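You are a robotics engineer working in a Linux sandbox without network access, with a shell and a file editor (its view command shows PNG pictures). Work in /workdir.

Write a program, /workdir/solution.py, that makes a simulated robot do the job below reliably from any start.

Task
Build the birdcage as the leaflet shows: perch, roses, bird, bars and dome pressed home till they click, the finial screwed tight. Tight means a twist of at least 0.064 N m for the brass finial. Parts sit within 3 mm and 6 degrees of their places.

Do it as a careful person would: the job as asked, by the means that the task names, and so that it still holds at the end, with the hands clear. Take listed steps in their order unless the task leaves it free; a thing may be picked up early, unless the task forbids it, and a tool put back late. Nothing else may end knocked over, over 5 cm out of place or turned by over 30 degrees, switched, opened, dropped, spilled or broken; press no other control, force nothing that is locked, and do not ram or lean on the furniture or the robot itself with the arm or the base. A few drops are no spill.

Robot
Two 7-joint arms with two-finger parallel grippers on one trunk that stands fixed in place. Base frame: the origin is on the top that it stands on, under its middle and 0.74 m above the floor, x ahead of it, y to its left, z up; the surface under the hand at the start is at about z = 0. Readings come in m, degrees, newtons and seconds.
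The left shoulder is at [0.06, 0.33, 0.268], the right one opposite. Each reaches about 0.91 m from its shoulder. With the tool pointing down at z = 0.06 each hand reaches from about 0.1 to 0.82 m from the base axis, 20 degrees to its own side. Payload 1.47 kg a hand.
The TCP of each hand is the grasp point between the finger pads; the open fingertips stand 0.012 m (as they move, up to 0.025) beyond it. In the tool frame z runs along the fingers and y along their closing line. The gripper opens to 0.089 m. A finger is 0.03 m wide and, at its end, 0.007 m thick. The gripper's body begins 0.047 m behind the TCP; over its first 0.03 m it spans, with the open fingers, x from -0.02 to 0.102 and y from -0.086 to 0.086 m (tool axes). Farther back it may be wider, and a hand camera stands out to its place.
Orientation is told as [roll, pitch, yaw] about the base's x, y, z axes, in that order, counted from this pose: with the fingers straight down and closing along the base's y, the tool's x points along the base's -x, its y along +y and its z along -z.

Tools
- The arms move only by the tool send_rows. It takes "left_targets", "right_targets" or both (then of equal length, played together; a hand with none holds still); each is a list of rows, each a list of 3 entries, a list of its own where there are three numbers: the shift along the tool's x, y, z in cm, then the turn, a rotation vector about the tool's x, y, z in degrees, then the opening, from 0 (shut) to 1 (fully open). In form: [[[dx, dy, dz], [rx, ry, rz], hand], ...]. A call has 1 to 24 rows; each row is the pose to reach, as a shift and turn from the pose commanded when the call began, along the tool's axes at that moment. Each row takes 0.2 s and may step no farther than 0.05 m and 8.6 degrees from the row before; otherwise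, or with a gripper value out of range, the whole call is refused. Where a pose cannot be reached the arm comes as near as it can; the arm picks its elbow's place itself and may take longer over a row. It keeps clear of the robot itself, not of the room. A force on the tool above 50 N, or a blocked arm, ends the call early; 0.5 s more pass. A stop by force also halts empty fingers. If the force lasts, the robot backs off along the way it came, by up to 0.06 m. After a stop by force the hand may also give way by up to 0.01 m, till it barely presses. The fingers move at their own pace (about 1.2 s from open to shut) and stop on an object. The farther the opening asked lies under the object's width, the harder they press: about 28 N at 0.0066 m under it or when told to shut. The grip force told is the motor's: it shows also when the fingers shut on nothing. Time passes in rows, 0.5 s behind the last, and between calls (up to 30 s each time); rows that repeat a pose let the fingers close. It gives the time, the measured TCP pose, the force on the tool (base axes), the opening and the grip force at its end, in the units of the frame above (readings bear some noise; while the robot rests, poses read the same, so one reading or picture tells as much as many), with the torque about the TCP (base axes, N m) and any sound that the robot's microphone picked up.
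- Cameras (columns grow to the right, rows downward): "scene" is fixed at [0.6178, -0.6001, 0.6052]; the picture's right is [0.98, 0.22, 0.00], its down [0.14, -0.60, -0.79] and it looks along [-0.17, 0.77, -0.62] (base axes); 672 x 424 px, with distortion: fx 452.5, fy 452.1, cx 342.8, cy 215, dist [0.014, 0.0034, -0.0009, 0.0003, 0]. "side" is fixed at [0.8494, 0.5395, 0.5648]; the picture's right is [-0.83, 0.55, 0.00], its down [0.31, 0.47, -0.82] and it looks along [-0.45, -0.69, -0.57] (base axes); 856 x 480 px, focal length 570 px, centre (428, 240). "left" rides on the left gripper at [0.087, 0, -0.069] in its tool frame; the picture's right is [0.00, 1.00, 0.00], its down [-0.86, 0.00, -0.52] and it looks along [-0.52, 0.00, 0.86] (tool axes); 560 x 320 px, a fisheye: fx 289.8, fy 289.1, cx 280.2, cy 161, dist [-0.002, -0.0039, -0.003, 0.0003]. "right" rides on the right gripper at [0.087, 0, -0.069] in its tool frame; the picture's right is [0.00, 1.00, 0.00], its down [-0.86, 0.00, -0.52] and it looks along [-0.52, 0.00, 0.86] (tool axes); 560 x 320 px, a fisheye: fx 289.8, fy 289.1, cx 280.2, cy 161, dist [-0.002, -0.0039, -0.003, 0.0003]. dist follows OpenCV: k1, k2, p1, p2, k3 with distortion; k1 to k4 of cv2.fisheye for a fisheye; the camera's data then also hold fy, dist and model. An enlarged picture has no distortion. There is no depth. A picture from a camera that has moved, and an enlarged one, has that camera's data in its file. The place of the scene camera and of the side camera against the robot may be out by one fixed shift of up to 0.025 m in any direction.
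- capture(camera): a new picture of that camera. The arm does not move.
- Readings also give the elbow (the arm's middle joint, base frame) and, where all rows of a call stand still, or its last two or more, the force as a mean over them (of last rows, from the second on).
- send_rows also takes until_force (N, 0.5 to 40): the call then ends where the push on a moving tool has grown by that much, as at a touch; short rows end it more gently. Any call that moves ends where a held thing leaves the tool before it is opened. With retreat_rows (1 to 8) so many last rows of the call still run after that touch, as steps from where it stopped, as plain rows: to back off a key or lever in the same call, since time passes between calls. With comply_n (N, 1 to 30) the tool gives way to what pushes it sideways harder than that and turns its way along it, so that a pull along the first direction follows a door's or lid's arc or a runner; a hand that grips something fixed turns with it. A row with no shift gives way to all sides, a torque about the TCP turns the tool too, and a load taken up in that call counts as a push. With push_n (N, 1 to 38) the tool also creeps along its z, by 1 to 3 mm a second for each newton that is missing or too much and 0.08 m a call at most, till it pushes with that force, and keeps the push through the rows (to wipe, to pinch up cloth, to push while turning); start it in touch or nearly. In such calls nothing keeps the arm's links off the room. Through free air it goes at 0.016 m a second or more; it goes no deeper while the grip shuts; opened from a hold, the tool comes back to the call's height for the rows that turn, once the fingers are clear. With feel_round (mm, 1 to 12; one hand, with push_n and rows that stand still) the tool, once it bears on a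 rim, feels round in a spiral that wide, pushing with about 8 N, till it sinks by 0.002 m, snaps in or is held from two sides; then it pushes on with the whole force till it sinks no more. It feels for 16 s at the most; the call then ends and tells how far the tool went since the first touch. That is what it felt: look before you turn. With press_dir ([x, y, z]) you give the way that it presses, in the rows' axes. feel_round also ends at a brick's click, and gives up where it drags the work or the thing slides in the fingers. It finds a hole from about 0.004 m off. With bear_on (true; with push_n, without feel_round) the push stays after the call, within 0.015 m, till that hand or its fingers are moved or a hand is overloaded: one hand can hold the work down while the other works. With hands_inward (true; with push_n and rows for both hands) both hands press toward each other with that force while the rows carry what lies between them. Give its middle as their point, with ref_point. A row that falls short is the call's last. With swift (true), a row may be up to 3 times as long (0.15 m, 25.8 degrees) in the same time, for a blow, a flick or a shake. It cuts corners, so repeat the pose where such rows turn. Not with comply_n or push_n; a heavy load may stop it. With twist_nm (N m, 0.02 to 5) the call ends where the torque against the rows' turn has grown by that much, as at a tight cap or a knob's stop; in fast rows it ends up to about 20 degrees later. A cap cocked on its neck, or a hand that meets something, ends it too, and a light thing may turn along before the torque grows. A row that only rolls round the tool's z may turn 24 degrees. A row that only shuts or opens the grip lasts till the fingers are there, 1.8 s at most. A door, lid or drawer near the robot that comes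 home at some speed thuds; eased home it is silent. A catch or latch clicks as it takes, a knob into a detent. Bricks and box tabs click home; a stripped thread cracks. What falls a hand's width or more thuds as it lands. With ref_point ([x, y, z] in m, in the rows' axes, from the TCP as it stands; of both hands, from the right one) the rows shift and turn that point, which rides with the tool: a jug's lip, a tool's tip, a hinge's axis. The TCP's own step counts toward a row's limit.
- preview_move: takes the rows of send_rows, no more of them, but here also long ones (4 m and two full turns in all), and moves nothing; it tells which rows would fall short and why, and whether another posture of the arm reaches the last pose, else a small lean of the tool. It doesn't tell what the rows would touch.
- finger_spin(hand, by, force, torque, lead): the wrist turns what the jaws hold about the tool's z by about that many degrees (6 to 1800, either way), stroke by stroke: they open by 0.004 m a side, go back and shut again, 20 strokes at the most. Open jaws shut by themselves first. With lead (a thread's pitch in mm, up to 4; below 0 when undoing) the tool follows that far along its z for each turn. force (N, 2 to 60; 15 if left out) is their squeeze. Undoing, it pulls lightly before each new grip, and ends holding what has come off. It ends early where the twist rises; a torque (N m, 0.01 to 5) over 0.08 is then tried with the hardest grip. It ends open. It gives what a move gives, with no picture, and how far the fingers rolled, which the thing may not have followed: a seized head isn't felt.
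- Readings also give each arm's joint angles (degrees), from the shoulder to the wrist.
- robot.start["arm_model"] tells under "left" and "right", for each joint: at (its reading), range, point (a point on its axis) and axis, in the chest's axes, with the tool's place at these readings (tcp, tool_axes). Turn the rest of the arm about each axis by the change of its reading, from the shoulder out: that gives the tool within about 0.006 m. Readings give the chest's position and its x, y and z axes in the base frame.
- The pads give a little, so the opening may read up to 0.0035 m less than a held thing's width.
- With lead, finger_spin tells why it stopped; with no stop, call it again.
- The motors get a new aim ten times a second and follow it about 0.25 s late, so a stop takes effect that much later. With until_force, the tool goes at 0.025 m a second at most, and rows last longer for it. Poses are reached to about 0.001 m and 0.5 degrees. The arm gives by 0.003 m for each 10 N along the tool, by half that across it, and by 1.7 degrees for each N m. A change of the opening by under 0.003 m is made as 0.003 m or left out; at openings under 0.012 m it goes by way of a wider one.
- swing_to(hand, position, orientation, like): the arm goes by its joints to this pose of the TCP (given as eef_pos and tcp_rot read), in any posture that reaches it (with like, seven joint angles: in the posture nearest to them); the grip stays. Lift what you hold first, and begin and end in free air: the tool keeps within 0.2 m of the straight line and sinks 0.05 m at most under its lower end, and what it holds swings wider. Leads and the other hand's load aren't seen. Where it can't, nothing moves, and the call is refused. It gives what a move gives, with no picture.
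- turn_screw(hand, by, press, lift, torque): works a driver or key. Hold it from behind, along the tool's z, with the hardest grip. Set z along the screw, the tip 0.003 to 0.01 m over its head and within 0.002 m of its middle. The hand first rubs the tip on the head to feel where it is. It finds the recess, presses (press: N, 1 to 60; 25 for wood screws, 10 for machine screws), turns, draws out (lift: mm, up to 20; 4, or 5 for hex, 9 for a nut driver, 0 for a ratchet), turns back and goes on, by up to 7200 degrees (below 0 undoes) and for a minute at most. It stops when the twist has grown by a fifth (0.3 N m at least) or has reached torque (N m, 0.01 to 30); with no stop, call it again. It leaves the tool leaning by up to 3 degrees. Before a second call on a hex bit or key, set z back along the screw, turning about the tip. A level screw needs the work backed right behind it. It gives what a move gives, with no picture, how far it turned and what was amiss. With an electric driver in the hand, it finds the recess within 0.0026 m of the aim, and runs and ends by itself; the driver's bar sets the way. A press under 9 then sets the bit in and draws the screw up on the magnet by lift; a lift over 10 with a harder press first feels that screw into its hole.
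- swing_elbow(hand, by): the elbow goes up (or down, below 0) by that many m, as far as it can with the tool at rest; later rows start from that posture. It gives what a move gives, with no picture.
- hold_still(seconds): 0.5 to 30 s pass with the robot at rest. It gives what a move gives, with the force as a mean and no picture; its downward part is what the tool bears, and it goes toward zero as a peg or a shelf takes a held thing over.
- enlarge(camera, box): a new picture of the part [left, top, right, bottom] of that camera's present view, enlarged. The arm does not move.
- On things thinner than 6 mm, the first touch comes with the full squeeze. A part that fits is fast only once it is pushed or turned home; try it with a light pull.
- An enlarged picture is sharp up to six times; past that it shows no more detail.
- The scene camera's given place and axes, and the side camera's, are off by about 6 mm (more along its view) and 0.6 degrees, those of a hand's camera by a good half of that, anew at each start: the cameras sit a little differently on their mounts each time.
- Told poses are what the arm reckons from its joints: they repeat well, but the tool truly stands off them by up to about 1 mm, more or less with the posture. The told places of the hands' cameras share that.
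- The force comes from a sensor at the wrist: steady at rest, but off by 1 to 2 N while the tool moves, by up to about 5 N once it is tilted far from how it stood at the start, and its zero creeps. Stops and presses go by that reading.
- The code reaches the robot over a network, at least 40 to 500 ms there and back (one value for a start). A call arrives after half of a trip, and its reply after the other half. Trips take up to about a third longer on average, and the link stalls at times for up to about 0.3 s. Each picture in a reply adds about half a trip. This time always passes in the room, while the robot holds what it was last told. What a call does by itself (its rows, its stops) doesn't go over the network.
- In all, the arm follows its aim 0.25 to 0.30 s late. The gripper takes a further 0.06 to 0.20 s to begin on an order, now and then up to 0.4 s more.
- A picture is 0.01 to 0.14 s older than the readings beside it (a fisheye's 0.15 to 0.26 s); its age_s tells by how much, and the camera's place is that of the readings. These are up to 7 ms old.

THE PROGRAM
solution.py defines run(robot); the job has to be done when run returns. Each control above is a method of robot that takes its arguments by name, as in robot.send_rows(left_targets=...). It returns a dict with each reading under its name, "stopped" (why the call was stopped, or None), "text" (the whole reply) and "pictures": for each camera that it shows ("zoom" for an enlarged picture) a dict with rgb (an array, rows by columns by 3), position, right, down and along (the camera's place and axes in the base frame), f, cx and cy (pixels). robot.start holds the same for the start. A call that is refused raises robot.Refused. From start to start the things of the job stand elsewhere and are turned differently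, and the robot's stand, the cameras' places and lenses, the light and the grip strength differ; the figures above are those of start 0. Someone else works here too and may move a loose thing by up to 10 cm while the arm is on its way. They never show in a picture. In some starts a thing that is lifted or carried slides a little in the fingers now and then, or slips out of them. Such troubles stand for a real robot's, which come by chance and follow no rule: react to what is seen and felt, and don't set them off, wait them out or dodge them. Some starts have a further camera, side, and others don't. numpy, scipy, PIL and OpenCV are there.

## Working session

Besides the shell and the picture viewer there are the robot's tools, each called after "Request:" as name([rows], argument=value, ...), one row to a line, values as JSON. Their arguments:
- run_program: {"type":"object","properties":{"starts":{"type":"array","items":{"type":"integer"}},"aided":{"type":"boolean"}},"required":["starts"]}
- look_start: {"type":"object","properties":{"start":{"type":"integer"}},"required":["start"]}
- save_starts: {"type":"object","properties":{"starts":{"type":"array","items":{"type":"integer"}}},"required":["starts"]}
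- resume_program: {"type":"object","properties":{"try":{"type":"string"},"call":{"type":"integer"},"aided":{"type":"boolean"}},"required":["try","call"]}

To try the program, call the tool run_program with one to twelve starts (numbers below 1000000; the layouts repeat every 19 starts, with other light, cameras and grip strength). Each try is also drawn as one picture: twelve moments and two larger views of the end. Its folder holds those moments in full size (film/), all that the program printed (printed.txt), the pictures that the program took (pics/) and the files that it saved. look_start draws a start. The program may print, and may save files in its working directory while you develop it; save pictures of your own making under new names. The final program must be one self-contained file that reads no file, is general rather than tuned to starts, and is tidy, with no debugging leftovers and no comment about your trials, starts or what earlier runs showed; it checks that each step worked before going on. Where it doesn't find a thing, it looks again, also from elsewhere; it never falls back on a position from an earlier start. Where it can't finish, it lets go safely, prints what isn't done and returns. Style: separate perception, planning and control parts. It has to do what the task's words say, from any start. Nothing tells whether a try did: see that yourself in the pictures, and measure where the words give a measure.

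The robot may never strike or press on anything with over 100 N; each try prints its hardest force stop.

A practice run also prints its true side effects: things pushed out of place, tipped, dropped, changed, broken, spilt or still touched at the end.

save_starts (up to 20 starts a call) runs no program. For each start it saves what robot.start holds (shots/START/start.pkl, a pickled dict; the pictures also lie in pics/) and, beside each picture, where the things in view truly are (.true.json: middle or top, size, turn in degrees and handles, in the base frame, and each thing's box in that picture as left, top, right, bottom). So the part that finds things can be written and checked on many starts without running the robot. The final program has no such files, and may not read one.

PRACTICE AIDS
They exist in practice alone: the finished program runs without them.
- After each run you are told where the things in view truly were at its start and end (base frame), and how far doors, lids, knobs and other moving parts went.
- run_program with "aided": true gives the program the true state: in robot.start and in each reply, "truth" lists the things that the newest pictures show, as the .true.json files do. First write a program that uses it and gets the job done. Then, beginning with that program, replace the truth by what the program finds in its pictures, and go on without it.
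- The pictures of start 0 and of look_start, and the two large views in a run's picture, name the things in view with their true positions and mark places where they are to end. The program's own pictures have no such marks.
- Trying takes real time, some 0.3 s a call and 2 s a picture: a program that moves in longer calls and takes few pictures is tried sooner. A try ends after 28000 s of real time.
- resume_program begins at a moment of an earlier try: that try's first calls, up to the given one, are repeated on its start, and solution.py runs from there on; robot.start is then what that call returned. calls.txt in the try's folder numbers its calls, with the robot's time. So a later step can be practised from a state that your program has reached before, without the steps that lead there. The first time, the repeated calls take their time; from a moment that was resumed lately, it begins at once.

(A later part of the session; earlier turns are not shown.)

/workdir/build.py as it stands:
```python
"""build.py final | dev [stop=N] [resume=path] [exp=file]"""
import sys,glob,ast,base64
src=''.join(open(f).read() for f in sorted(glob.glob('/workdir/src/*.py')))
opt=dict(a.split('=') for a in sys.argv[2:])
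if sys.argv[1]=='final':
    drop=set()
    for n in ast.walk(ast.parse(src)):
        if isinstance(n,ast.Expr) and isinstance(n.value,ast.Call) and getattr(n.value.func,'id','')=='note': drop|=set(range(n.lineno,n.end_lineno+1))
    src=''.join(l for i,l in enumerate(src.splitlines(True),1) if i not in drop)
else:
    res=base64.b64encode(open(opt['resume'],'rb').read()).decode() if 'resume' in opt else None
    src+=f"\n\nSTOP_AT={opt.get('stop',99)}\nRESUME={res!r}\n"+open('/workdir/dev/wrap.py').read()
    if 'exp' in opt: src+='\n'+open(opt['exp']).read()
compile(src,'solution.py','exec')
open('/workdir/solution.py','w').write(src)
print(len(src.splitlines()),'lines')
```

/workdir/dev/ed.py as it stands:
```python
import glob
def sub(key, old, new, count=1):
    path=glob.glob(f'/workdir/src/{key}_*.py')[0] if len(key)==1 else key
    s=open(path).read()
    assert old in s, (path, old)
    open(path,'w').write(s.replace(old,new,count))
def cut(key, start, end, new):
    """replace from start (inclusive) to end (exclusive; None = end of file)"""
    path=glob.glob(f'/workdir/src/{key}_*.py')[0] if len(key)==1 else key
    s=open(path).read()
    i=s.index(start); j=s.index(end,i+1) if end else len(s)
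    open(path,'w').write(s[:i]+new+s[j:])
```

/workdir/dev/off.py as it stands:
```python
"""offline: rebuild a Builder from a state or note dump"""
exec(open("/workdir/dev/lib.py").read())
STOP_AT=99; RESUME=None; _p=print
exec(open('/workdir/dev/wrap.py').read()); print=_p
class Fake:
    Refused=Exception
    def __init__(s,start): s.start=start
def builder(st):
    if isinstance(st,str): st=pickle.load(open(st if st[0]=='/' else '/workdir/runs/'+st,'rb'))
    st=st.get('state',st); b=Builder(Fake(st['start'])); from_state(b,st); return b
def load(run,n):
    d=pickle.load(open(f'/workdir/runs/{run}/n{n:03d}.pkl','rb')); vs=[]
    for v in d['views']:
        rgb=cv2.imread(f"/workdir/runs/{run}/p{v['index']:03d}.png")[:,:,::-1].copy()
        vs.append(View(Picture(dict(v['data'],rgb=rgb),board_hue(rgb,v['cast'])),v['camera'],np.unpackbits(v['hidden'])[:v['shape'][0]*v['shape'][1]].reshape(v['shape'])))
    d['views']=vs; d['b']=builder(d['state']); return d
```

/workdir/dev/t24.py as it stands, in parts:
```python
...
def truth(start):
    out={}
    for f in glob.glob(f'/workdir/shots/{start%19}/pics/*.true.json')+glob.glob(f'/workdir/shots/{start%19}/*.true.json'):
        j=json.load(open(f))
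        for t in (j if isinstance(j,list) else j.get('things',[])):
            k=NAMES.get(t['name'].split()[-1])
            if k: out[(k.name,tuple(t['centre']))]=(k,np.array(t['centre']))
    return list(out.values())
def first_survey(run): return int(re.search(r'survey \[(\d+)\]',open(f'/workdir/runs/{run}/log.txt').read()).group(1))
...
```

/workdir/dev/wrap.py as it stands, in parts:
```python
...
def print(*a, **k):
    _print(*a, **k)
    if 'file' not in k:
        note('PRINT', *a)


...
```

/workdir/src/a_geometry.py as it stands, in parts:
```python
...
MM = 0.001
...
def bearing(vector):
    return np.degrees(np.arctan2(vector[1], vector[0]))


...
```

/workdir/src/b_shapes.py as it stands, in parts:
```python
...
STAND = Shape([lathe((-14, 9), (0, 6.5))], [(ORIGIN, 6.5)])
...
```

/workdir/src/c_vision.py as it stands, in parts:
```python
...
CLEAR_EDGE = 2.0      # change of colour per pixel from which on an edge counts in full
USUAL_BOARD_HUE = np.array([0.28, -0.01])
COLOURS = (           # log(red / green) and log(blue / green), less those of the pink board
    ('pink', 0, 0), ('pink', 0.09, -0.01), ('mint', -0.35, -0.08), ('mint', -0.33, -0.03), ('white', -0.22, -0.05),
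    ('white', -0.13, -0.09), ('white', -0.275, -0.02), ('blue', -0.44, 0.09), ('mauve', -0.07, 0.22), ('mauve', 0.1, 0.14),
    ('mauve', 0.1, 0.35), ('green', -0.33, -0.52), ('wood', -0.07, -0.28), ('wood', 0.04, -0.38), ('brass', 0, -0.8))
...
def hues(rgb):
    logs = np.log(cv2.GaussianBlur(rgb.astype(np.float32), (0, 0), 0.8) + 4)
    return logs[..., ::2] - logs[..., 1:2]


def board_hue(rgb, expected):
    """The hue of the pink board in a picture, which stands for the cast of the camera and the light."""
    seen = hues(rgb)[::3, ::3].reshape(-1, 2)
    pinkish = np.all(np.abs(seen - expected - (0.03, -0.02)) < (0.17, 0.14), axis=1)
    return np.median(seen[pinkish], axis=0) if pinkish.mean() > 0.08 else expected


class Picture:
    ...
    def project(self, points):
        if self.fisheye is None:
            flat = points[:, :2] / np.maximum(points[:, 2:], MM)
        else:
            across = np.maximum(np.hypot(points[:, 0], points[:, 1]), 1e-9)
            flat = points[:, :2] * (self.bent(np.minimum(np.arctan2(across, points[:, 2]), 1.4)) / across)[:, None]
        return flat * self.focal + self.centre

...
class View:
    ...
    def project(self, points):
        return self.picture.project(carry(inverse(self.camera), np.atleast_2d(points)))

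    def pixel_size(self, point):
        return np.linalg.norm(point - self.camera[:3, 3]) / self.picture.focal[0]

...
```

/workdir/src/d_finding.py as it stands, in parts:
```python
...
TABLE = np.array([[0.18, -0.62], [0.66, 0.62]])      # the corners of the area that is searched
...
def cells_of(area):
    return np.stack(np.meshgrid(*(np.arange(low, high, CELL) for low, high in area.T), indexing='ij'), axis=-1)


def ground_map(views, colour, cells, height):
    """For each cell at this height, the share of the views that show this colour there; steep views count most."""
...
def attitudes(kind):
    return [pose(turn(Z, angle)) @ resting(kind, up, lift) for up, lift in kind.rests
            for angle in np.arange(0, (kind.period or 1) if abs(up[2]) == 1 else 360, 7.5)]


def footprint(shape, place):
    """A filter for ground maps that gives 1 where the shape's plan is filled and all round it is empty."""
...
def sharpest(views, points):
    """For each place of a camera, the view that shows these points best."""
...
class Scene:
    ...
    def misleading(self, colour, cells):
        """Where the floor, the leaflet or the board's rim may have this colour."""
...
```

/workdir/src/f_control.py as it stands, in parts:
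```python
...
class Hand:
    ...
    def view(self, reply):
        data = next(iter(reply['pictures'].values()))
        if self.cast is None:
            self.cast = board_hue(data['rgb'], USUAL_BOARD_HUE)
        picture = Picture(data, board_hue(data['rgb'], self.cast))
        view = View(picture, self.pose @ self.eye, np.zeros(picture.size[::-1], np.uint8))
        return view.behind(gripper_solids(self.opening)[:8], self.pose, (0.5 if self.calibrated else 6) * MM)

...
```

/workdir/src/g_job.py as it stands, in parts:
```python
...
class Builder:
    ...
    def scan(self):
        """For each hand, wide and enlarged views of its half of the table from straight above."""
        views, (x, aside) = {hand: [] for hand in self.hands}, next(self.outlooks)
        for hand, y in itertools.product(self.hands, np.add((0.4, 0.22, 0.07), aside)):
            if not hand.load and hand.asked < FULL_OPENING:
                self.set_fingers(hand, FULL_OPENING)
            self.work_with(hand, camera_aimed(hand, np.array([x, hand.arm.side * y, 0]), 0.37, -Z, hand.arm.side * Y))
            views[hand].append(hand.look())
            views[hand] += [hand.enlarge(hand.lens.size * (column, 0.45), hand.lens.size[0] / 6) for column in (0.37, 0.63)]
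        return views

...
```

View /workdir/v/a.png

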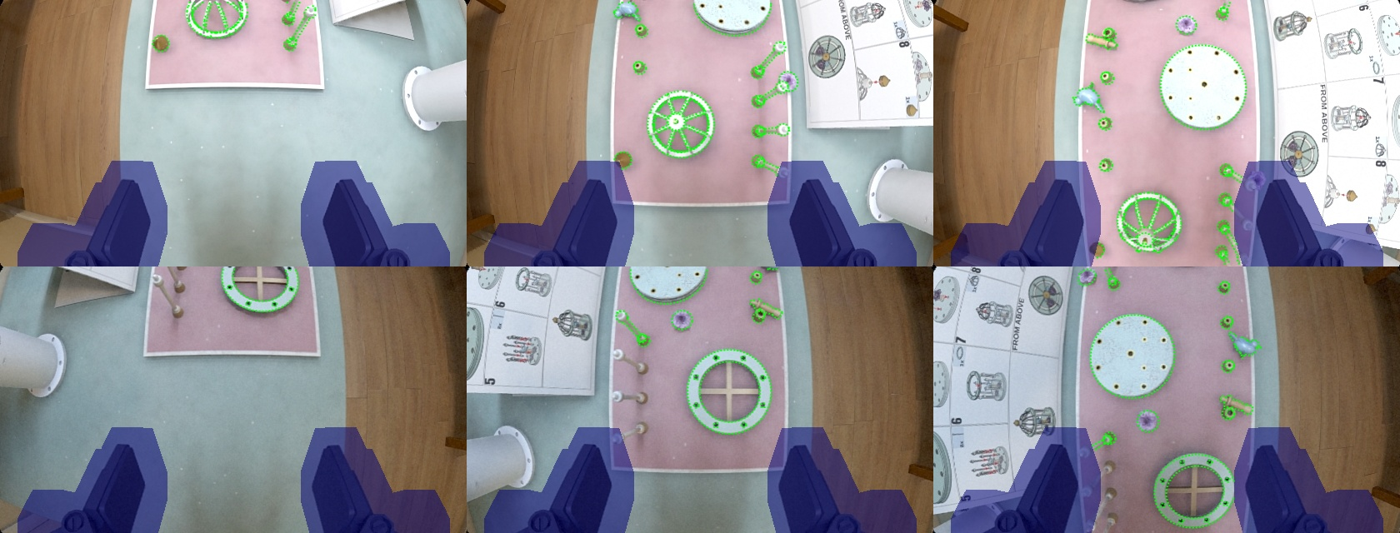

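```bash
cd /workdir/dev; cat t36.py; cat > t41.py <<'E'
"""t41.py RUN:n:x,y,z[:size] : colour classes round a point in the sharpest views -> v/a.png"""
exec(open("/workdir/dev/off.py").read())
PAL=dict(pink=(180,150,255),mint=(180,255,180),white=(255,255,255),blue=(255,100,0),mauve=(200,0,200),green=(0,120,0),wood=(0,90,160),brass=(0,220,255))
rows=[]; S=330
for a in sys.argv[1:]:
    run,n,p,*sz=a.split(':'); d=load(run,int(n)); p=np.array(eval(p)); sz=float(sz[0]) if sz else 0.06
    vs=sharpest(d['views'],np.array([p,p+0.01,p-0.01])); vs.sort(key=lambda v:v.pixel_size(p)); ims=[]
    for v in vs[:2]:
        c=v.project(p)[0]; h=sz/v.pixel_size(p); M=np.array([[S/2/h,0,S/2-c[0]*S/2/h],[0,S/2/h,S/2-c[1]*S/2/h]])
        cl=np.uint8([PAL[c[0]] for c in COLOURS])[v.picture._colours]
        ims+=[cv2.warpAffine(v.picture.rgb[:,:,::-1],M,(S,S)),cv2.warpAffine(cl,M,(S,S))]
        hu=hues(v.picture.rgb)-v.picture.cast; print(a,'cast',np.round(v.picture.cast,3),'px mm',round(v.pixel_size(p)/MM,2),'hue there',np.round(np.median(hu[int(c[1])-2:int(c[1])+3,int(c[0])-2:int(c[0])+3].reshape(-1,2),0),3))
    ims+=[ims[0]*0]*(4-len(ims)); rows.append(np.hstack(ims))
cv2.imwrite('/workdir/v/a.png',np.vstack(rows))
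E
python3 t41.py 032_start95:3:0.352,-0.215,0.016:0.06 032_start95:3:0.352,0.215,0.016:0.06; python3 t36.py 032_start95:3:stand | tail -32
```

```text
"""t36.py RUN:n:kind : trace the candidates of one kind in a survey"""
exec(open("/workdir/dev/off.py").read())
for a in sys.argv[1:]:
    run,n,k=a.split(':'); d=load(run,int(n)); b=d['b']; s=b.scene; kind=KINDS[k]
    s.read_fixtures(d['views']); s.loose=[] if int(n)==3 else s.loose
    bf=Scene.best_fit
    def best_fit(self,kk,places,views,others):
        r=bf(self,kk,places,views,others)
        if kk is kind: print('   ',len(places),(carry(places[0],kk.shape.middle)/MM).round(),places[0][:3,2].round(2),'->',f'{r.score:.2f}',(r.middle/MM).round(1),r.place[:3,2].round(2))
        return r
    Scene.best_fit=best_fit
    placed=[t.kind for t in s.built+[h.load for h in b.hands if h.load]]
    print(a); s.read_things(d['views'],{k:k.count-placed.count(k) for k,_ in STEPS},Thing(*STEPS[len(s.built)])); Scene.best_fit=bf
032_start95:3:0.352,-0.215,0.016:0.06 cast [0.188 0.123] px mm 0.49 hue there [ 0.092 -0.367]
032_start95:3:0.352,-0.215,0.016:0.06 cast [0.192 0.122] px mm 1.35 hue there [ 0.056 -0.359]
032_start95:3:0.352,0.215,0.016:0.06 cast [0.239 0.079] px mm 0.49 hue there [ 0.077 -0.365]
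032_start95:3:0.352,0.215,0.016:0.06 cast [0.249 0.065] px mm 1.33 hue there [ 0.071 -0.239]
032_start95:3:stand
    1 [526. -72.  18.] [0. 0. 1.] -> 0.21 [520.3 -64.9  18.1] [0. 0. 1.]
    1 [524.  54.  18.] [0. 0. 1.] -> 0.46 [525.1  55.3  18. ] [-0. -0.  1.]
    1 [522. 116.  18.] [0. 0. 1.] -> 0.47 [524.  117.5  18. ] [-0. -0.  1.]
    1 [548. -78.  18.] [0. 0. 1.] -> 0.25 [552.4 -80.4  18.1] [0. 0. 1.]
    1 [522. -16.  18.] [0. 0. 1.] -> 0.43 [524.1 -14.4  18. ] [-0. -0.  1.]
    1 [524. -84.  18.] [0. 0. 1.] -> 0.49 [524.  -86.4  18. ] [-0. -0.  1.]
    1 [346. 214.  18.] [0. 0. 1.] -> 0.42 [344.5 214.2  18. ] [-0.  0.  1.]
    1 [346. 124.  18.] [0. 0. 1.] -> 0.45 [344.3 123.9  18. ] [-0.  0.  1.]
    1 [346. 258.  18.] [0. 0. 1.] -> 0.42 [344.4 258.9  18. ] [ 0. -0.  1.]
    1 [346. 168.  18.] [0. 0. 1.] -> 0.41 [344.5 168.9  18. ] [-0.  0.  1.]
    1 [ 346. -124.   18.] [0. 0. 1.] -> 0.44 [ 344.8 -124.8   18. ] [-0. -0.  1.]
```

View /workdir/v/a.png

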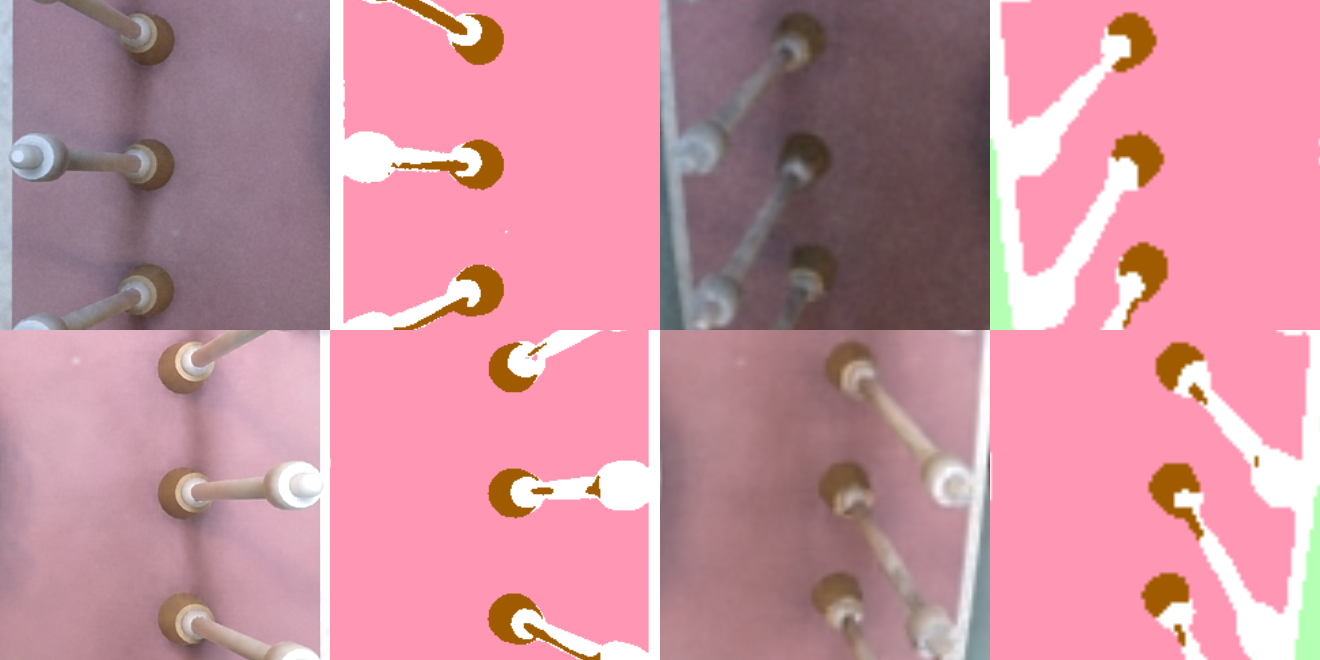

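```bash
cd /workdir/dev; cat > t39.py <<'E'
exec(open("/workdir/dev/t24.py").read().split("if __name__")[0])
for run in sys.argv[1:]:
    run=os.path.basename(run)
    if 'survey [' not in open(f'/workdir/runs/{run}/log.txt').read(): continue
    d=load(run,first_survey(run)); s=d['b'].scene; cells=cells_of(TABLE); out=[]
    bars=[c for k,c in truth(int(run.split('start')[1])) if k is bar]
    for H in (20,14):
        share=ground_map(d['views'],'wood',cells,H*MM)*~s.misleading('wood',cells)
        r=cv2.filter2D(share,-1,footprint(STAND,attitudes(stand)[0]),borderType=cv2.BORDER_CONSTANT)
        v=[r[np.linalg.norm(cells-c[:2],axis=-1)<7*MM].max() for c in bars]
        peaks=(r==cv2.dilate(r,np.ones((13,13))))
        out.append(f'H{H} min {min(v):.2f} med {np.median(v):.2f} peaks>.25 {(peaks&(r>.25)).sum()} >.12 {(peaks&(r>.12)).sum()}')
    print(run,*out,sep=' | ')
E
python3 t39.py ../runs/032* ../runs/030* 2>&1 | tail -22
```

```text
032_start101 | H20 min 0.41 med 0.46 peaks>.25 16 >.12 17 | H14 min 0.44 med 0.50 peaks>.25 17 >.12 19
032_start103 | H20 min 0.49 med 0.54 peaks>.25 18 >.12 19 | H14 min 0.50 med 0.57 peaks>.25 19 >.12 21
032_start104 | H20 min 0.40 med 0.47 peaks>.25 17 >.12 25 | H14 min 0.44 med 0.52 peaks>.25 18 >.12 21
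032_start105 | H20 min 0.45 med 0.47 peaks>.25 19 >.12 19 | H14 min 0.50 med 0.52 peaks>.25 18 >.12 23
032_start106 | H20 min 0.44 med 0.48 peaks>.25 17 >.12 19 | H14 min 0.47 med 0.51 peaks>.25 18 >.12 19
032_start107 | H20 min 0.45 med 0.48 peaks>.25 19 >.12 21 | H14 min 0.50 med 0.52 peaks>.25 19 >.12 23
032_start108 | H20 min 0.43 med 0.46 peaks>.25 19 >.12 20 | H14 min 0.41 med 0.51 peaks>.25 18 >.12 19
032_start111 | H20 min 0.42 med 0.48 peaks>.25 19 >.12 29 | H14 min 0.48 med 0.54 peaks>.25 19 >.12 21
032_start113 | H20 min 0.41 med 0.48 peaks>.25 17 >.12 18 | H14 min 0.45 med 0.53 peaks>.25 16 >.12 19
032_start95 | H20 min 0.00 med 0.46 peaks>.25 10 >.12 11 | H14 min 0.00 med 0.48 peaks>.25 11 >.12 16
032_start99 | H20 min 0.41 med 0.44 peaks>.25 17 >.12 19 | H14 min 0.45 med 0.50 peaks>.25 17 >.12 19
030_start57 | H20 min 0.45 med 0.48 peaks>.25 17 >.12 19 | H14 min 0.49 med 0.52 peaks>.25 17 >.12 19
030_start59 | H20 min 0.43 med 0.47 peaks>.25 17 >.12 17 | H14 min 0.45 med 0.52 peaks>.25 19 >.12 25
030_start60 | H20 min 0.44 med 0.49 peaks>.25 18 >.12 18 | H14 min 0.45 med 0.53 peaks>.25 19 >.12 21
030_start62 | H20 min 0.43 med 0.45 peaks>.25 19 >.12 19 | H14 min 0.46 med 0.50 peaks>.25 18 >.12 19
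030_start65 | H20 min 0.41 med 0.44 peaks>.25 19 >.12 20 | H14 min 0.44 med 0.48 peaks>.25 19 >.12 20
030_start66 | H20 min 0.42 med 0.44 peaks>.25 18 >.12 19 | H14 min 0.45 med 0.50 peaks>.25 18 >.12 20
030_start77 | H20 min 0.42 med 0.50 peaks>.25 19 >.12 28 | H14 min 0.48 med 0.54 peaks>.25 19 >.12 26
030_start82 | H20 min 0.41 med 0.51 peaks>.25 16 >.12 19 | H14 min 0.43 med 0.55 peaks>.25 17 >.12 19
```

```bash
cd /workdir/dev; cat > t39.py <<'E'
exec(open("/workdir/dev/t24.py").read().split("if __name__")[0])
for run in sys.argv[1:]:
    run=os.path.basename(run)
    if 'survey [' not in open(f'/workdir/runs/{run}/log.txt').read(): continue
    s=builder(pickle.load(open(f'/workdir/runs/{run}/n{first_survey(run):03d}.pkl','rb'))).scene
    print(run,s.table.ravel().round(3),s.board[0][:2,3].round(3),s.board[1].round(3),round(bearing(s.board[0][:3,0]),1),np.round(np.r_[s.leaflet[0],s.leaflet[1:]],3))
E
python3 t39.py ../runs/032* ../runs/031* 2>&1 | tail -22; python3 t41.py 032_start95:3:0.45,-0.36,0.0:0.2 032_start95:3:0.45,0.36,0.0:0.2
```

```text
032_start101 [ 0.18  -0.618  0.616  0.616] [0.43  0.001] [0.33  0.139] 90.0 [ 0.009  0.26  -0.226  0.192]
032_start103 [ 0.18  -0.618  0.616  0.616] [ 0.429 -0.   ] [0.329 0.14 ] 90.0 [ 0.     0.255 -0.214  0.202]
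032_start104 [ 0.18  -0.618  0.618  0.616] [ 0.431 -0.002] [0.331 0.14 ] 90.0 [ 0.008  0.26  -0.212  0.208]
032_start105 [ 0.18  -0.618  0.616  0.616] [0.429 0.   ] [0.329 0.14 ] 90.0 [ 0.     0.267 -0.214  0.204]
032_start106 [ 0.18  -0.618  0.616  0.616] [0.43 0.  ] [0.329 0.139] 90.0 [ 0.007  0.254 -0.202  0.216]
032_start107 [ 0.18  -0.618  0.616  0.616] [ 0.43  -0.001] [0.139 0.33 ] 0.0 [-0.027  0.265 -0.216  0.202]
032_start108 [ 0.18  -0.618  0.618  0.616] [0.431 0.001] [0.14 0.33] 0.0 [ 0.     0.261 -0.21   0.21 ]
032_start111 [ 0.18  -0.554  0.618  0.616] [0.431 0.101] [0.33 0.14] 90.0 [ 0.024  0.262 -0.242  0.176]
032_start113 [ 0.18  -0.618  0.616  0.616] [0.43 0.  ] [0.329 0.139] 90.0 [-0.023  0.254 -0.228  0.19 ]
032_start95 [ 0.18  -0.158  0.616  0.618] [0.431 0.039] [0.14 0.29] 0.0 [ 0.     0.259 -0.162  0.206]
032_start99 [ 0.18  -0.618  0.616  0.616] [0.43 0.  ] [0.329 0.139] 90.0 [-0.023  0.267 -0.204  0.212]
031_start79 [ 0.18  -0.618  0.616  0.616] [0.429 0.   ] [0.329 0.14 ] 90.0 [ 0.     0.259 -0.21   0.208]
031_start87 [ 0.18  -0.618  0.618  0.616] [0.431 0.   ] [0.329 0.14 ] 90.0 [ 0.     0.255 -0.202  0.216]
031_start88 [ 0.18  -0.618  0.616  0.616] [0.43 0.  ] [0.329 0.139] 90.0 [-0.028  0.264 -0.216  0.202]
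031_start89 [ 0.18  -0.618  0.616  0.616] [0.43 0.  ] [0.329 0.139] 90.0 [ 0.     0.261 -0.21   0.21 ]
031_start92 [ 0.18  -0.552  0.618  0.616] [0.431 0.1  ] [0.329 0.14 ] 90.0 [ 0.024  0.262 -0.244  0.174]
031_start93 [ 0.18  -0.618  0.618  0.616] [ 0.43 -0.  ] [0.33  0.141] 89.7 [-0.067  0.283 -0.228  0.18 ]
031_start94 [ 0.18  -0.618  0.618  0.616] [ 0.43  -0.001] [0.33 0.14] 89.8 [-0.018  0.254 -0.23   0.188]
031_start96 [ 0.18  -0.618  0.618  0.616] [ 0.431 -0.   ] [0.329 0.14 ] 90.0 [-0.028  0.258 -0.252  0.168]
032_start95:3:0.45,-0.36,0.0:0.2 cast [ 0.28 -0.01] px mm 0.51 hue there [-0.459  0.049]
032_start95:3:0.45,-0.36,0.0:0.2 cast [ 0.28 -0.01] px mm 1.36 hue there [-0.411 -0.032]
032_start95:3:0.45,0.36,0.0:0.2 cast [0.217 0.073] px mm 0.5 hue there [-0.353 -0.067]
032_start95:3:0.45,0.36,0.0:0.2 cast [0.236 0.074] px mm 1.35 hue there [-0.322 -0.126]
```

View /workdir/v/a.png

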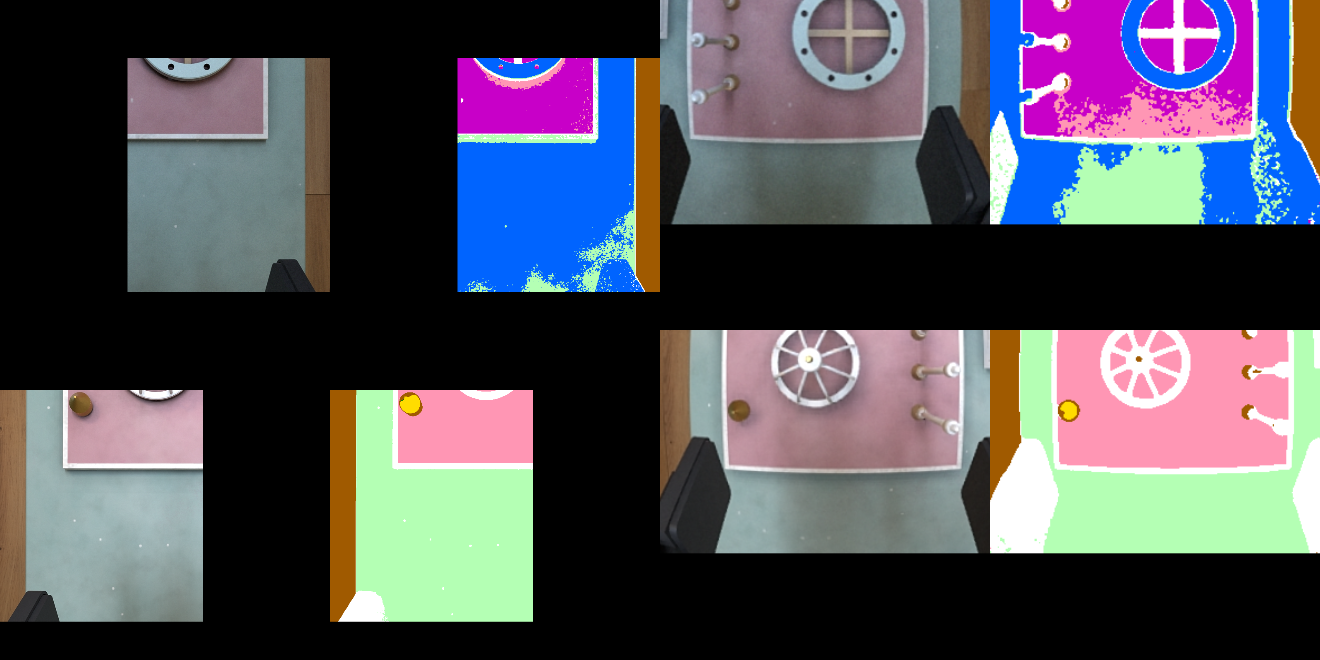

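```bash
cd /workdir; PYTHONPATH=dev python3 - <<'E'
from ed import *
sub('c','''def board_hue(rgb, expected):
    """The hue of the pink board in a picture, which stands for the cast of the camera and the light."""
    seen = hues(rgb)[::3, ::3].reshape(-1, 2)
''','''def board_hue(rgb, expected=None):
    """The hue of the pink board in a picture, which stands for the cast of the camera and the light.

    With none expected, the board has to fill a good part of the picture.
    """
    seen = hues(rgb)[::3, ::3].reshape(-1, 2)
    if expected is None:
        expected = np.median(seen[seen.sum(1) > np.percentile(seen.sum(1), 70)], axis=0)
''')
sub('c','USUAL_BOARD_HUE = np.array([0.28, -0.01])\n','')
sub('f',"board_hue(data['rgb'], USUAL_BOARD_HUE)","board_hue(data['rgb'])")
sub('g','np.add((0.4, 0.22, 0.07), aside)','np.add((0.07, 0.22, 0.4), aside)')
E
python3 build.py dev; cd dev; cat > t39.py <<'E'
exec(open("/workdir/dev/t24.py").read().split("if __name__")[0])
for run in sys.argv[1:]:
    run=os.path.basename(run)
    if 'survey [' not in open(f'/workdir/runs/{run}/log.txt').read(): continue
    d=pickle.load(open(f'/workdir/runs/{run}/n{first_survey(run):03d}.pkl','rb')); out=[]
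    if len(d['views'])!=18: continue
    for i in (6,15):
        v=d['views'][i]; rgb=cv2.imread(f"/workdir/runs/{run}/p{v['index']:03d}.png")[:,:,::-1].copy(); c=board_hue(rgb)
        out.append(np.r_[c,c-board_hue(rgb,v['cast'])])
    if np.abs(np.array(out)[:,2:]).max()>0.008 or run.endswith('95'): print(run,np.round(out,3).tolist())
    allc=globals().setdefault('allc',[]); allc+=out
print(len(allc),np.min(allc,0),np.max(allc,0))
E
python3 t39.py ../runs/0{27,28,29,30,31,32}*; sed -n '70,200p' wrap.py
```

```text
2292 lines
032_start95 [[0.24899999797344208, 0.06499999761581421, 0.0, 0.0], [0.19099999964237213, 0.12099999934434891, -0.0010000000474974513, -0.0010000000474974513]]
96 [ 0.17   -0.0981 -0.0014 -0.0006] [0.3709 0.1214 0.0001 0.0001]

def note(*a, views=None, shape=None, place=None, error=None, scene=None, builder=None, **extra):
    if _D['log'] is None:
        return
    tag = ''
    if views is not None:
        _D['n'] += 1
        tag = f" [{_D['n']:03d}]"
        items = [(t.kind.shape, t.place) for t in scene.things()] if scene else [(shape, place)]
        ims = [_overlay(v, items, error) for v in (views[::3] if scene else views[-4:])]
        top = max(im.shape[0] for im in ims)
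        ims = [cv2.copyMakeBorder(im, 0, top - im.shape[0], 0, 0, cv2.BORDER_CONSTANT) for im in ims]
        cv2.imwrite(f"n{_D['n']:03d}_{a[0]}.jpg", np.vstack([np.hstack(ims[:3]), np.hstack(ims[3:])]) if len(ims) == 6 else np.hstack(ims))
        pickle.dump(dict(views=[_packed(v) for v in views], place=place, error=error, text=a, truth=dict(_D['truth']),
                         state=to_state(_D['builder'])), open(f"n{_D['n']:03d}.pkl", 'wb'))
    text = ' '.join(f'{x:.4g}' if isinstance(x, float) else str(np.round(x, 2) if isinstance(x, np.ndarray) and np.abs(x).max() > 1.01 else x) for x in a)
    print(f"{_D['calls']:4d} {_D['t']:6.1f} {time.process_time():5.0f} {text}{tag}", file=_D['log'], flush=True)
    if scene:
        for t in scene.things():
            print('       ', t.kind.name, f'{t.score:.2f}', (t.middle / MM).round(1), t.place[:3, 2].round(2), file=_D['log'], flush=True)
    if builder:
        pickle.dump(to_state(builder), open(f"state_{_D['calls']:04d}.pkl", 'wb'))
        if len(builder.scene.built) >= STOP_AT and builder.scene.known:
            raise _Stop


class _Robot:
    def __init__(self, robot, start):
        self._robot, self.start, self.Refused = robot, start, robot.Refused

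    def __getattr__(self, name):
        def call(**k):
            _D['calls'] += 1
            r = getattr(self._robot, name)(**k)
            _D['t'] = r.get('time_s', _D['t'])
            for p in r.get('pictures', {}).values():
                _D['pics'] += 1
                p['index'] = _D['pics']
                cv2.imwrite(f"p{_D['pics']:03d}.png", p['rgb'][:, :, ::-1])
            if r.get('truth'):
                _D['truth'] = {i: t for i, t in enumerate(r['truth'])}
            heard = [l for l in r['text'].splitlines() if l.startswith('heard')]
            if heard or r.get('stopped') or name == 'finger_spin':
                note('   ', name, r.get('stopped'), heard, r['text'] if name == 'finger_spin' else '')
            return r
        return call


_print = print


def print(*a, **k):
    _print(*a, **k)
    if 'file' not in k:
        note('PRINT', *a)


def run(robot):
    _D['log'] = open('log.txt', 'w')
    state = RESUME and pickle.loads(base64.b64decode(RESUME))
    _D['start'] = state['start'] if state else robot.start
    _D['calls'] = state['call'] if state else 0
    b = _D['builder'] = Builder(_Robot(robot, _D['start']))
    if state:
        from_state(b, state)
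    try:
        if 'experiment' in globals():
            experiment(b)
        else:
            b.build()
    except _Stop:
        pass
    except Exception:
        print(traceback.format_exc()[-1500:])
    print('built', len(b.scene.built), 'time', round(_D['t']), 'cpu', round(time.process_time()))
```

```bash
cd /workdir; wc -l src/*.py; cat dev/wrap.py; cat build.py; cat B; cat L
```

```text
   104 src/a_geometry.py
   181 src/b_shapes.py
   281 src/c_vision.py
   456 src/d_finding.py
   495 src/e_planning.py
   236 src/f_control.py
   391 src/g_job.py
  2144 total


# ---------------------------------------------------------------- development wrapper
import base64, pickle, time, traceback, os
np.set_printoptions(precision=4, suppress=True, linewidth=200)
KINDS = {k.name: k for k in (plinth, ring, dome, bird, rose, finial, perch, bar, stand)}
_D = dict(calls=0, t=0.0, log=None, n=0, rec=[], truth={}, pics=0)


class _Stop(Exception):
    pass


def _thing(t): return t and (t.kind.name, t.place, t.score)
def _unthing(t): return t and Thing(KINDS[t[0]], t[1], t[2])


def to_state(b):
    s = b.scene
    sc = {k: v for k, v in vars(s).items() if k not in ('loose', 'plinth', 'built')}
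    hands = []
    for h in b.hands:
        d = {k: v for k, v in vars(h).items() if k not in ('link', 'arm', 'lens', 'load', 'held_by')}
        lens = h.lens and {k: getattr(h.lens, k) for k in ('size', 'focal', 'centre', 'fisheye')}
        hands.append((d, lens, _thing(h.load), h.load and vars(h.held_by)))
    return dict(scene=sc, loose=[_thing(t) for t in s.loose], plinth=_thing(s.plinth), built=[_thing(t) for t in s.built],
                hands=hands, start={k: v for k, v in _D['start'].items() if k not in ('pictures', 'truth')},
                readings={k: v for k, v in b.link.readings.items() if k not in ('pictures', 'truth')}, call=_D['calls'])


def from_state(b, st):
    s = b.scene
    vars(s).update(st['scene']); s.leaflet = (np.atleast_1d(s.leaflet[0]), *s.leaflet[1:])
    s.loose, s.plinth, s.built = [_unthing(t) for t in st['loose']], _unthing(st['plinth']), [_unthing(t) for t in st['built']]
    for h, (d, lens, load, held) in zip(b.hands, st['hands']):
        vars(h).update(d)
        if lens:
            h.lens = Picture.__new__(Picture); vars(h.lens).update(lens)
        h.load, h.held_by = _unthing(load), held and Grasp(**held)
    b.link.readings = st['readings']


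def _overlay(view, items, error=None):
    v = view if error is None else replace(view, camera=view.camera @ error)
    im = (255 * (v.picture.rgb[:, :, ::-1] / 255.) ** 0.7).astype(np.uint8).copy()
    im[v.hidden > 0] = im[v.hidden > 0] // 2 + np.uint8([60, 0, 0])
    for sh, pl in items:
        if v.picture.contains(v.project(carry(pl, sh.cloud))).any():
            for u in joined(outline(sh, pl, v))[1][::2]:
                cv2.circle(im, tuple(np.round(u * 16).astype(int)), 8, (0, 255, 0), -1, cv2.LINE_AA, 4)
    return im


def _packed(v):
    p = v.picture
    return dict(index=p.index, camera=v.camera, hidden=np.packbits(v.hidden > 0), shape=v.hidden.shape, cast=p.cast, data=p.data)


_picture_init = Picture.__init__


def _picture(self, data, cast):
    _picture_init(self, data, cast)
    self.rgb, self.index, self.cast = data['rgb'], data.get('index'), cast
    self.data = {k: v for k, v in data.items() if k != 'rgb'}


Picture.__init__ = _picture


def note(*a, views=None, shape=None, place=None, error=None, scene=None, builder=None, **extra):
    if _D['log'] is None:
        return
    tag = ''
    if views is not None:
        _D['n'] += 1
        tag = f" [{_D['n']:03d}]"
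        items = [(t.kind.shape, t.place) for t in scene.things()] if scene else [(shape, place)]
        ims = [_overlay(v, items, error) for v in (views[::3] if scene else views[-4:])]
        top = max(im.shape[0] for im in ims)
        ims = [cv2.copyMakeBorder(im, 0, top - im.shape[0], 0, 0, cv2.BORDER_CONSTANT) for im in ims]
        cv2.imwrite(f"n{_D['n']:03d}_{a[0]}.jpg", np.vstack([np.hstack(ims[:3]), np.hstack(ims[3:])]) if len(ims) == 6 else np.hstack(ims))
        pickle.dump(dict(views=[_packed(v) for v in views], place=place, error=error, text=a, truth=dict(_D['truth']),
                         state=to_state(_D['builder'])), open(f"n{_D['n']:03d}.pkl", 'wb'))
    text = ' '.join(f'{x:.4g}' if isinstance(x, float) else str(np.round(x, 2) if isinstance(x, np.ndarray) and np.abs(x).max() > 1.01 else x) for x in a)
    print(f"{_D['calls']:4d} {_D['t']:6.1f} {time.process_time():5.0f} {text}{tag}", file=_D['log'], flush=True)
    if scene:
        for t in scene.things():
            print('       ', t.kind.name, f'{t.score:.2f}', (t.middle / MM).round(1), t.place[:3, 2].round(2), file=_D['log'], flush=True)
    if builder:
        pickle.dump(to_state(builder), open(f"state_{_D['calls']:04d}.pkl", 'wb'))
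        if len(builder.scene.built) >= STOP_AT and builder.scene.known:
            raise _Stop


class _Robot:
    def __init__(self, robot, start):
        self._robot, self.start, self.Refused = robot, start, robot.Refused

    def __getattr__(self, name):
        def call(**k):
            _D['calls'] += 1
            r = getattr(self._robot, name)(**k)
            _D['t'] = r.get('time_s', _D['t'])
            for p in r.get('pictures', {}).values():
                _D['pics'] += 1
                p['index'] = _D['pics']
                cv2.imwrite(f"p{_D['pics']:03d}.png", p['rgb'][:, :, ::-1])
            if r.get('truth'):
                _D['truth'] = {i: t for i, t in enumerate(r['truth'])}
            heard = [l for l in r['text'].splitlines() if l.startswith('heard')]
            if heard or r.get('stopped') or name == 'finger_spin':
                note('   ', name, r.get('stopped'), heard, r['text'] if name == 'finger_spin' else '')
            return r
        return call


_print = print


def print(*a, **k):
    _print(*a, **k)
    if 'file' not in k:
        note('PRINT', *a)


def run(robot):
    _D['log'] = open('log.txt', 'w')
    state = RESUME and pickle.loads(base64.b64decode(RESUME))
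    _D['start'] = state['start'] if state else robot.start
    _D['calls'] = state['call'] if state else 0
    b = _D['builder'] = Builder(_Robot(robot, _D['start']))
    if state:
        from_state(b, state)
    try:
        if 'experiment' in globals():
            experiment(b)
        else:
            b.build()
    except _Stop:
        pass
    except Exception:
        print(traceback.format_exc()[-1500:])
    print('built', len(b.scene.built), 'time', round(_D['t']), 'cpu', round(time.process_time()))
"""build.py final | dev [stop=N] [resume=path] [exp=file]"""
import sys,glob,ast,base64
src=''.join(open(f).read() for f in sorted(glob.glob('/workdir/src/*.py')))
opt=dict(a.split('=') for a in sys.argv[2:])
if sys.argv[1]=='final':
    drop=set()
    for n in ast.walk(ast.parse(src)):
        if isinstance(n,ast.Expr) and isinstance(n.value,ast.Call) and getattr(n.value.func,'id','')=='note': drop|=set(range(n.lineno,n.end_lineno+1))
    src=''.join(l for i,l in enumerate(src.splitlines(True),1) if i not in drop)
else:
    res=base64.b64encode(open(opt['resume'],'rb').read()).decode() if 'resume' in opt else None
    src+=f"\n\nSTOP_AT={opt.get('stop',99)}\nRESUME={res!r}\n"+open('/workdir/dev/wrap.py').read()
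    if 'exp' in opt: src+='\n'+open(opt['exp']).read()
compile(src,'solution.py','exec')
open('/workdir/solution.py','w').write(src)
print(len(src.splitlines()),'lines')
#!/bin/bash
# B run from to: brief log
W=${W:-120} ./L $1 ${2:-0} ${3:-99999} | grep -v ' press \| step \|calibrate\|ready\|snap\|pressed True\|tighten\|stroke\|thud\|on purpose' | awk '{$2="";$3="";print}' | tr -s ' '
#!/bin/bash
# L run [from-call] [to-call] : log without routes and survey lists
awk -v a=${2:-0} -v b=${3:-99999} '$1+0>=a && $1+0<=b && $0 !~ /^        / && $4!="route" && $0 !~ /changed by as much/' /workdir/runs/$1/log.txt | tr -s ' ' | cut -c1-${W:-170}
```

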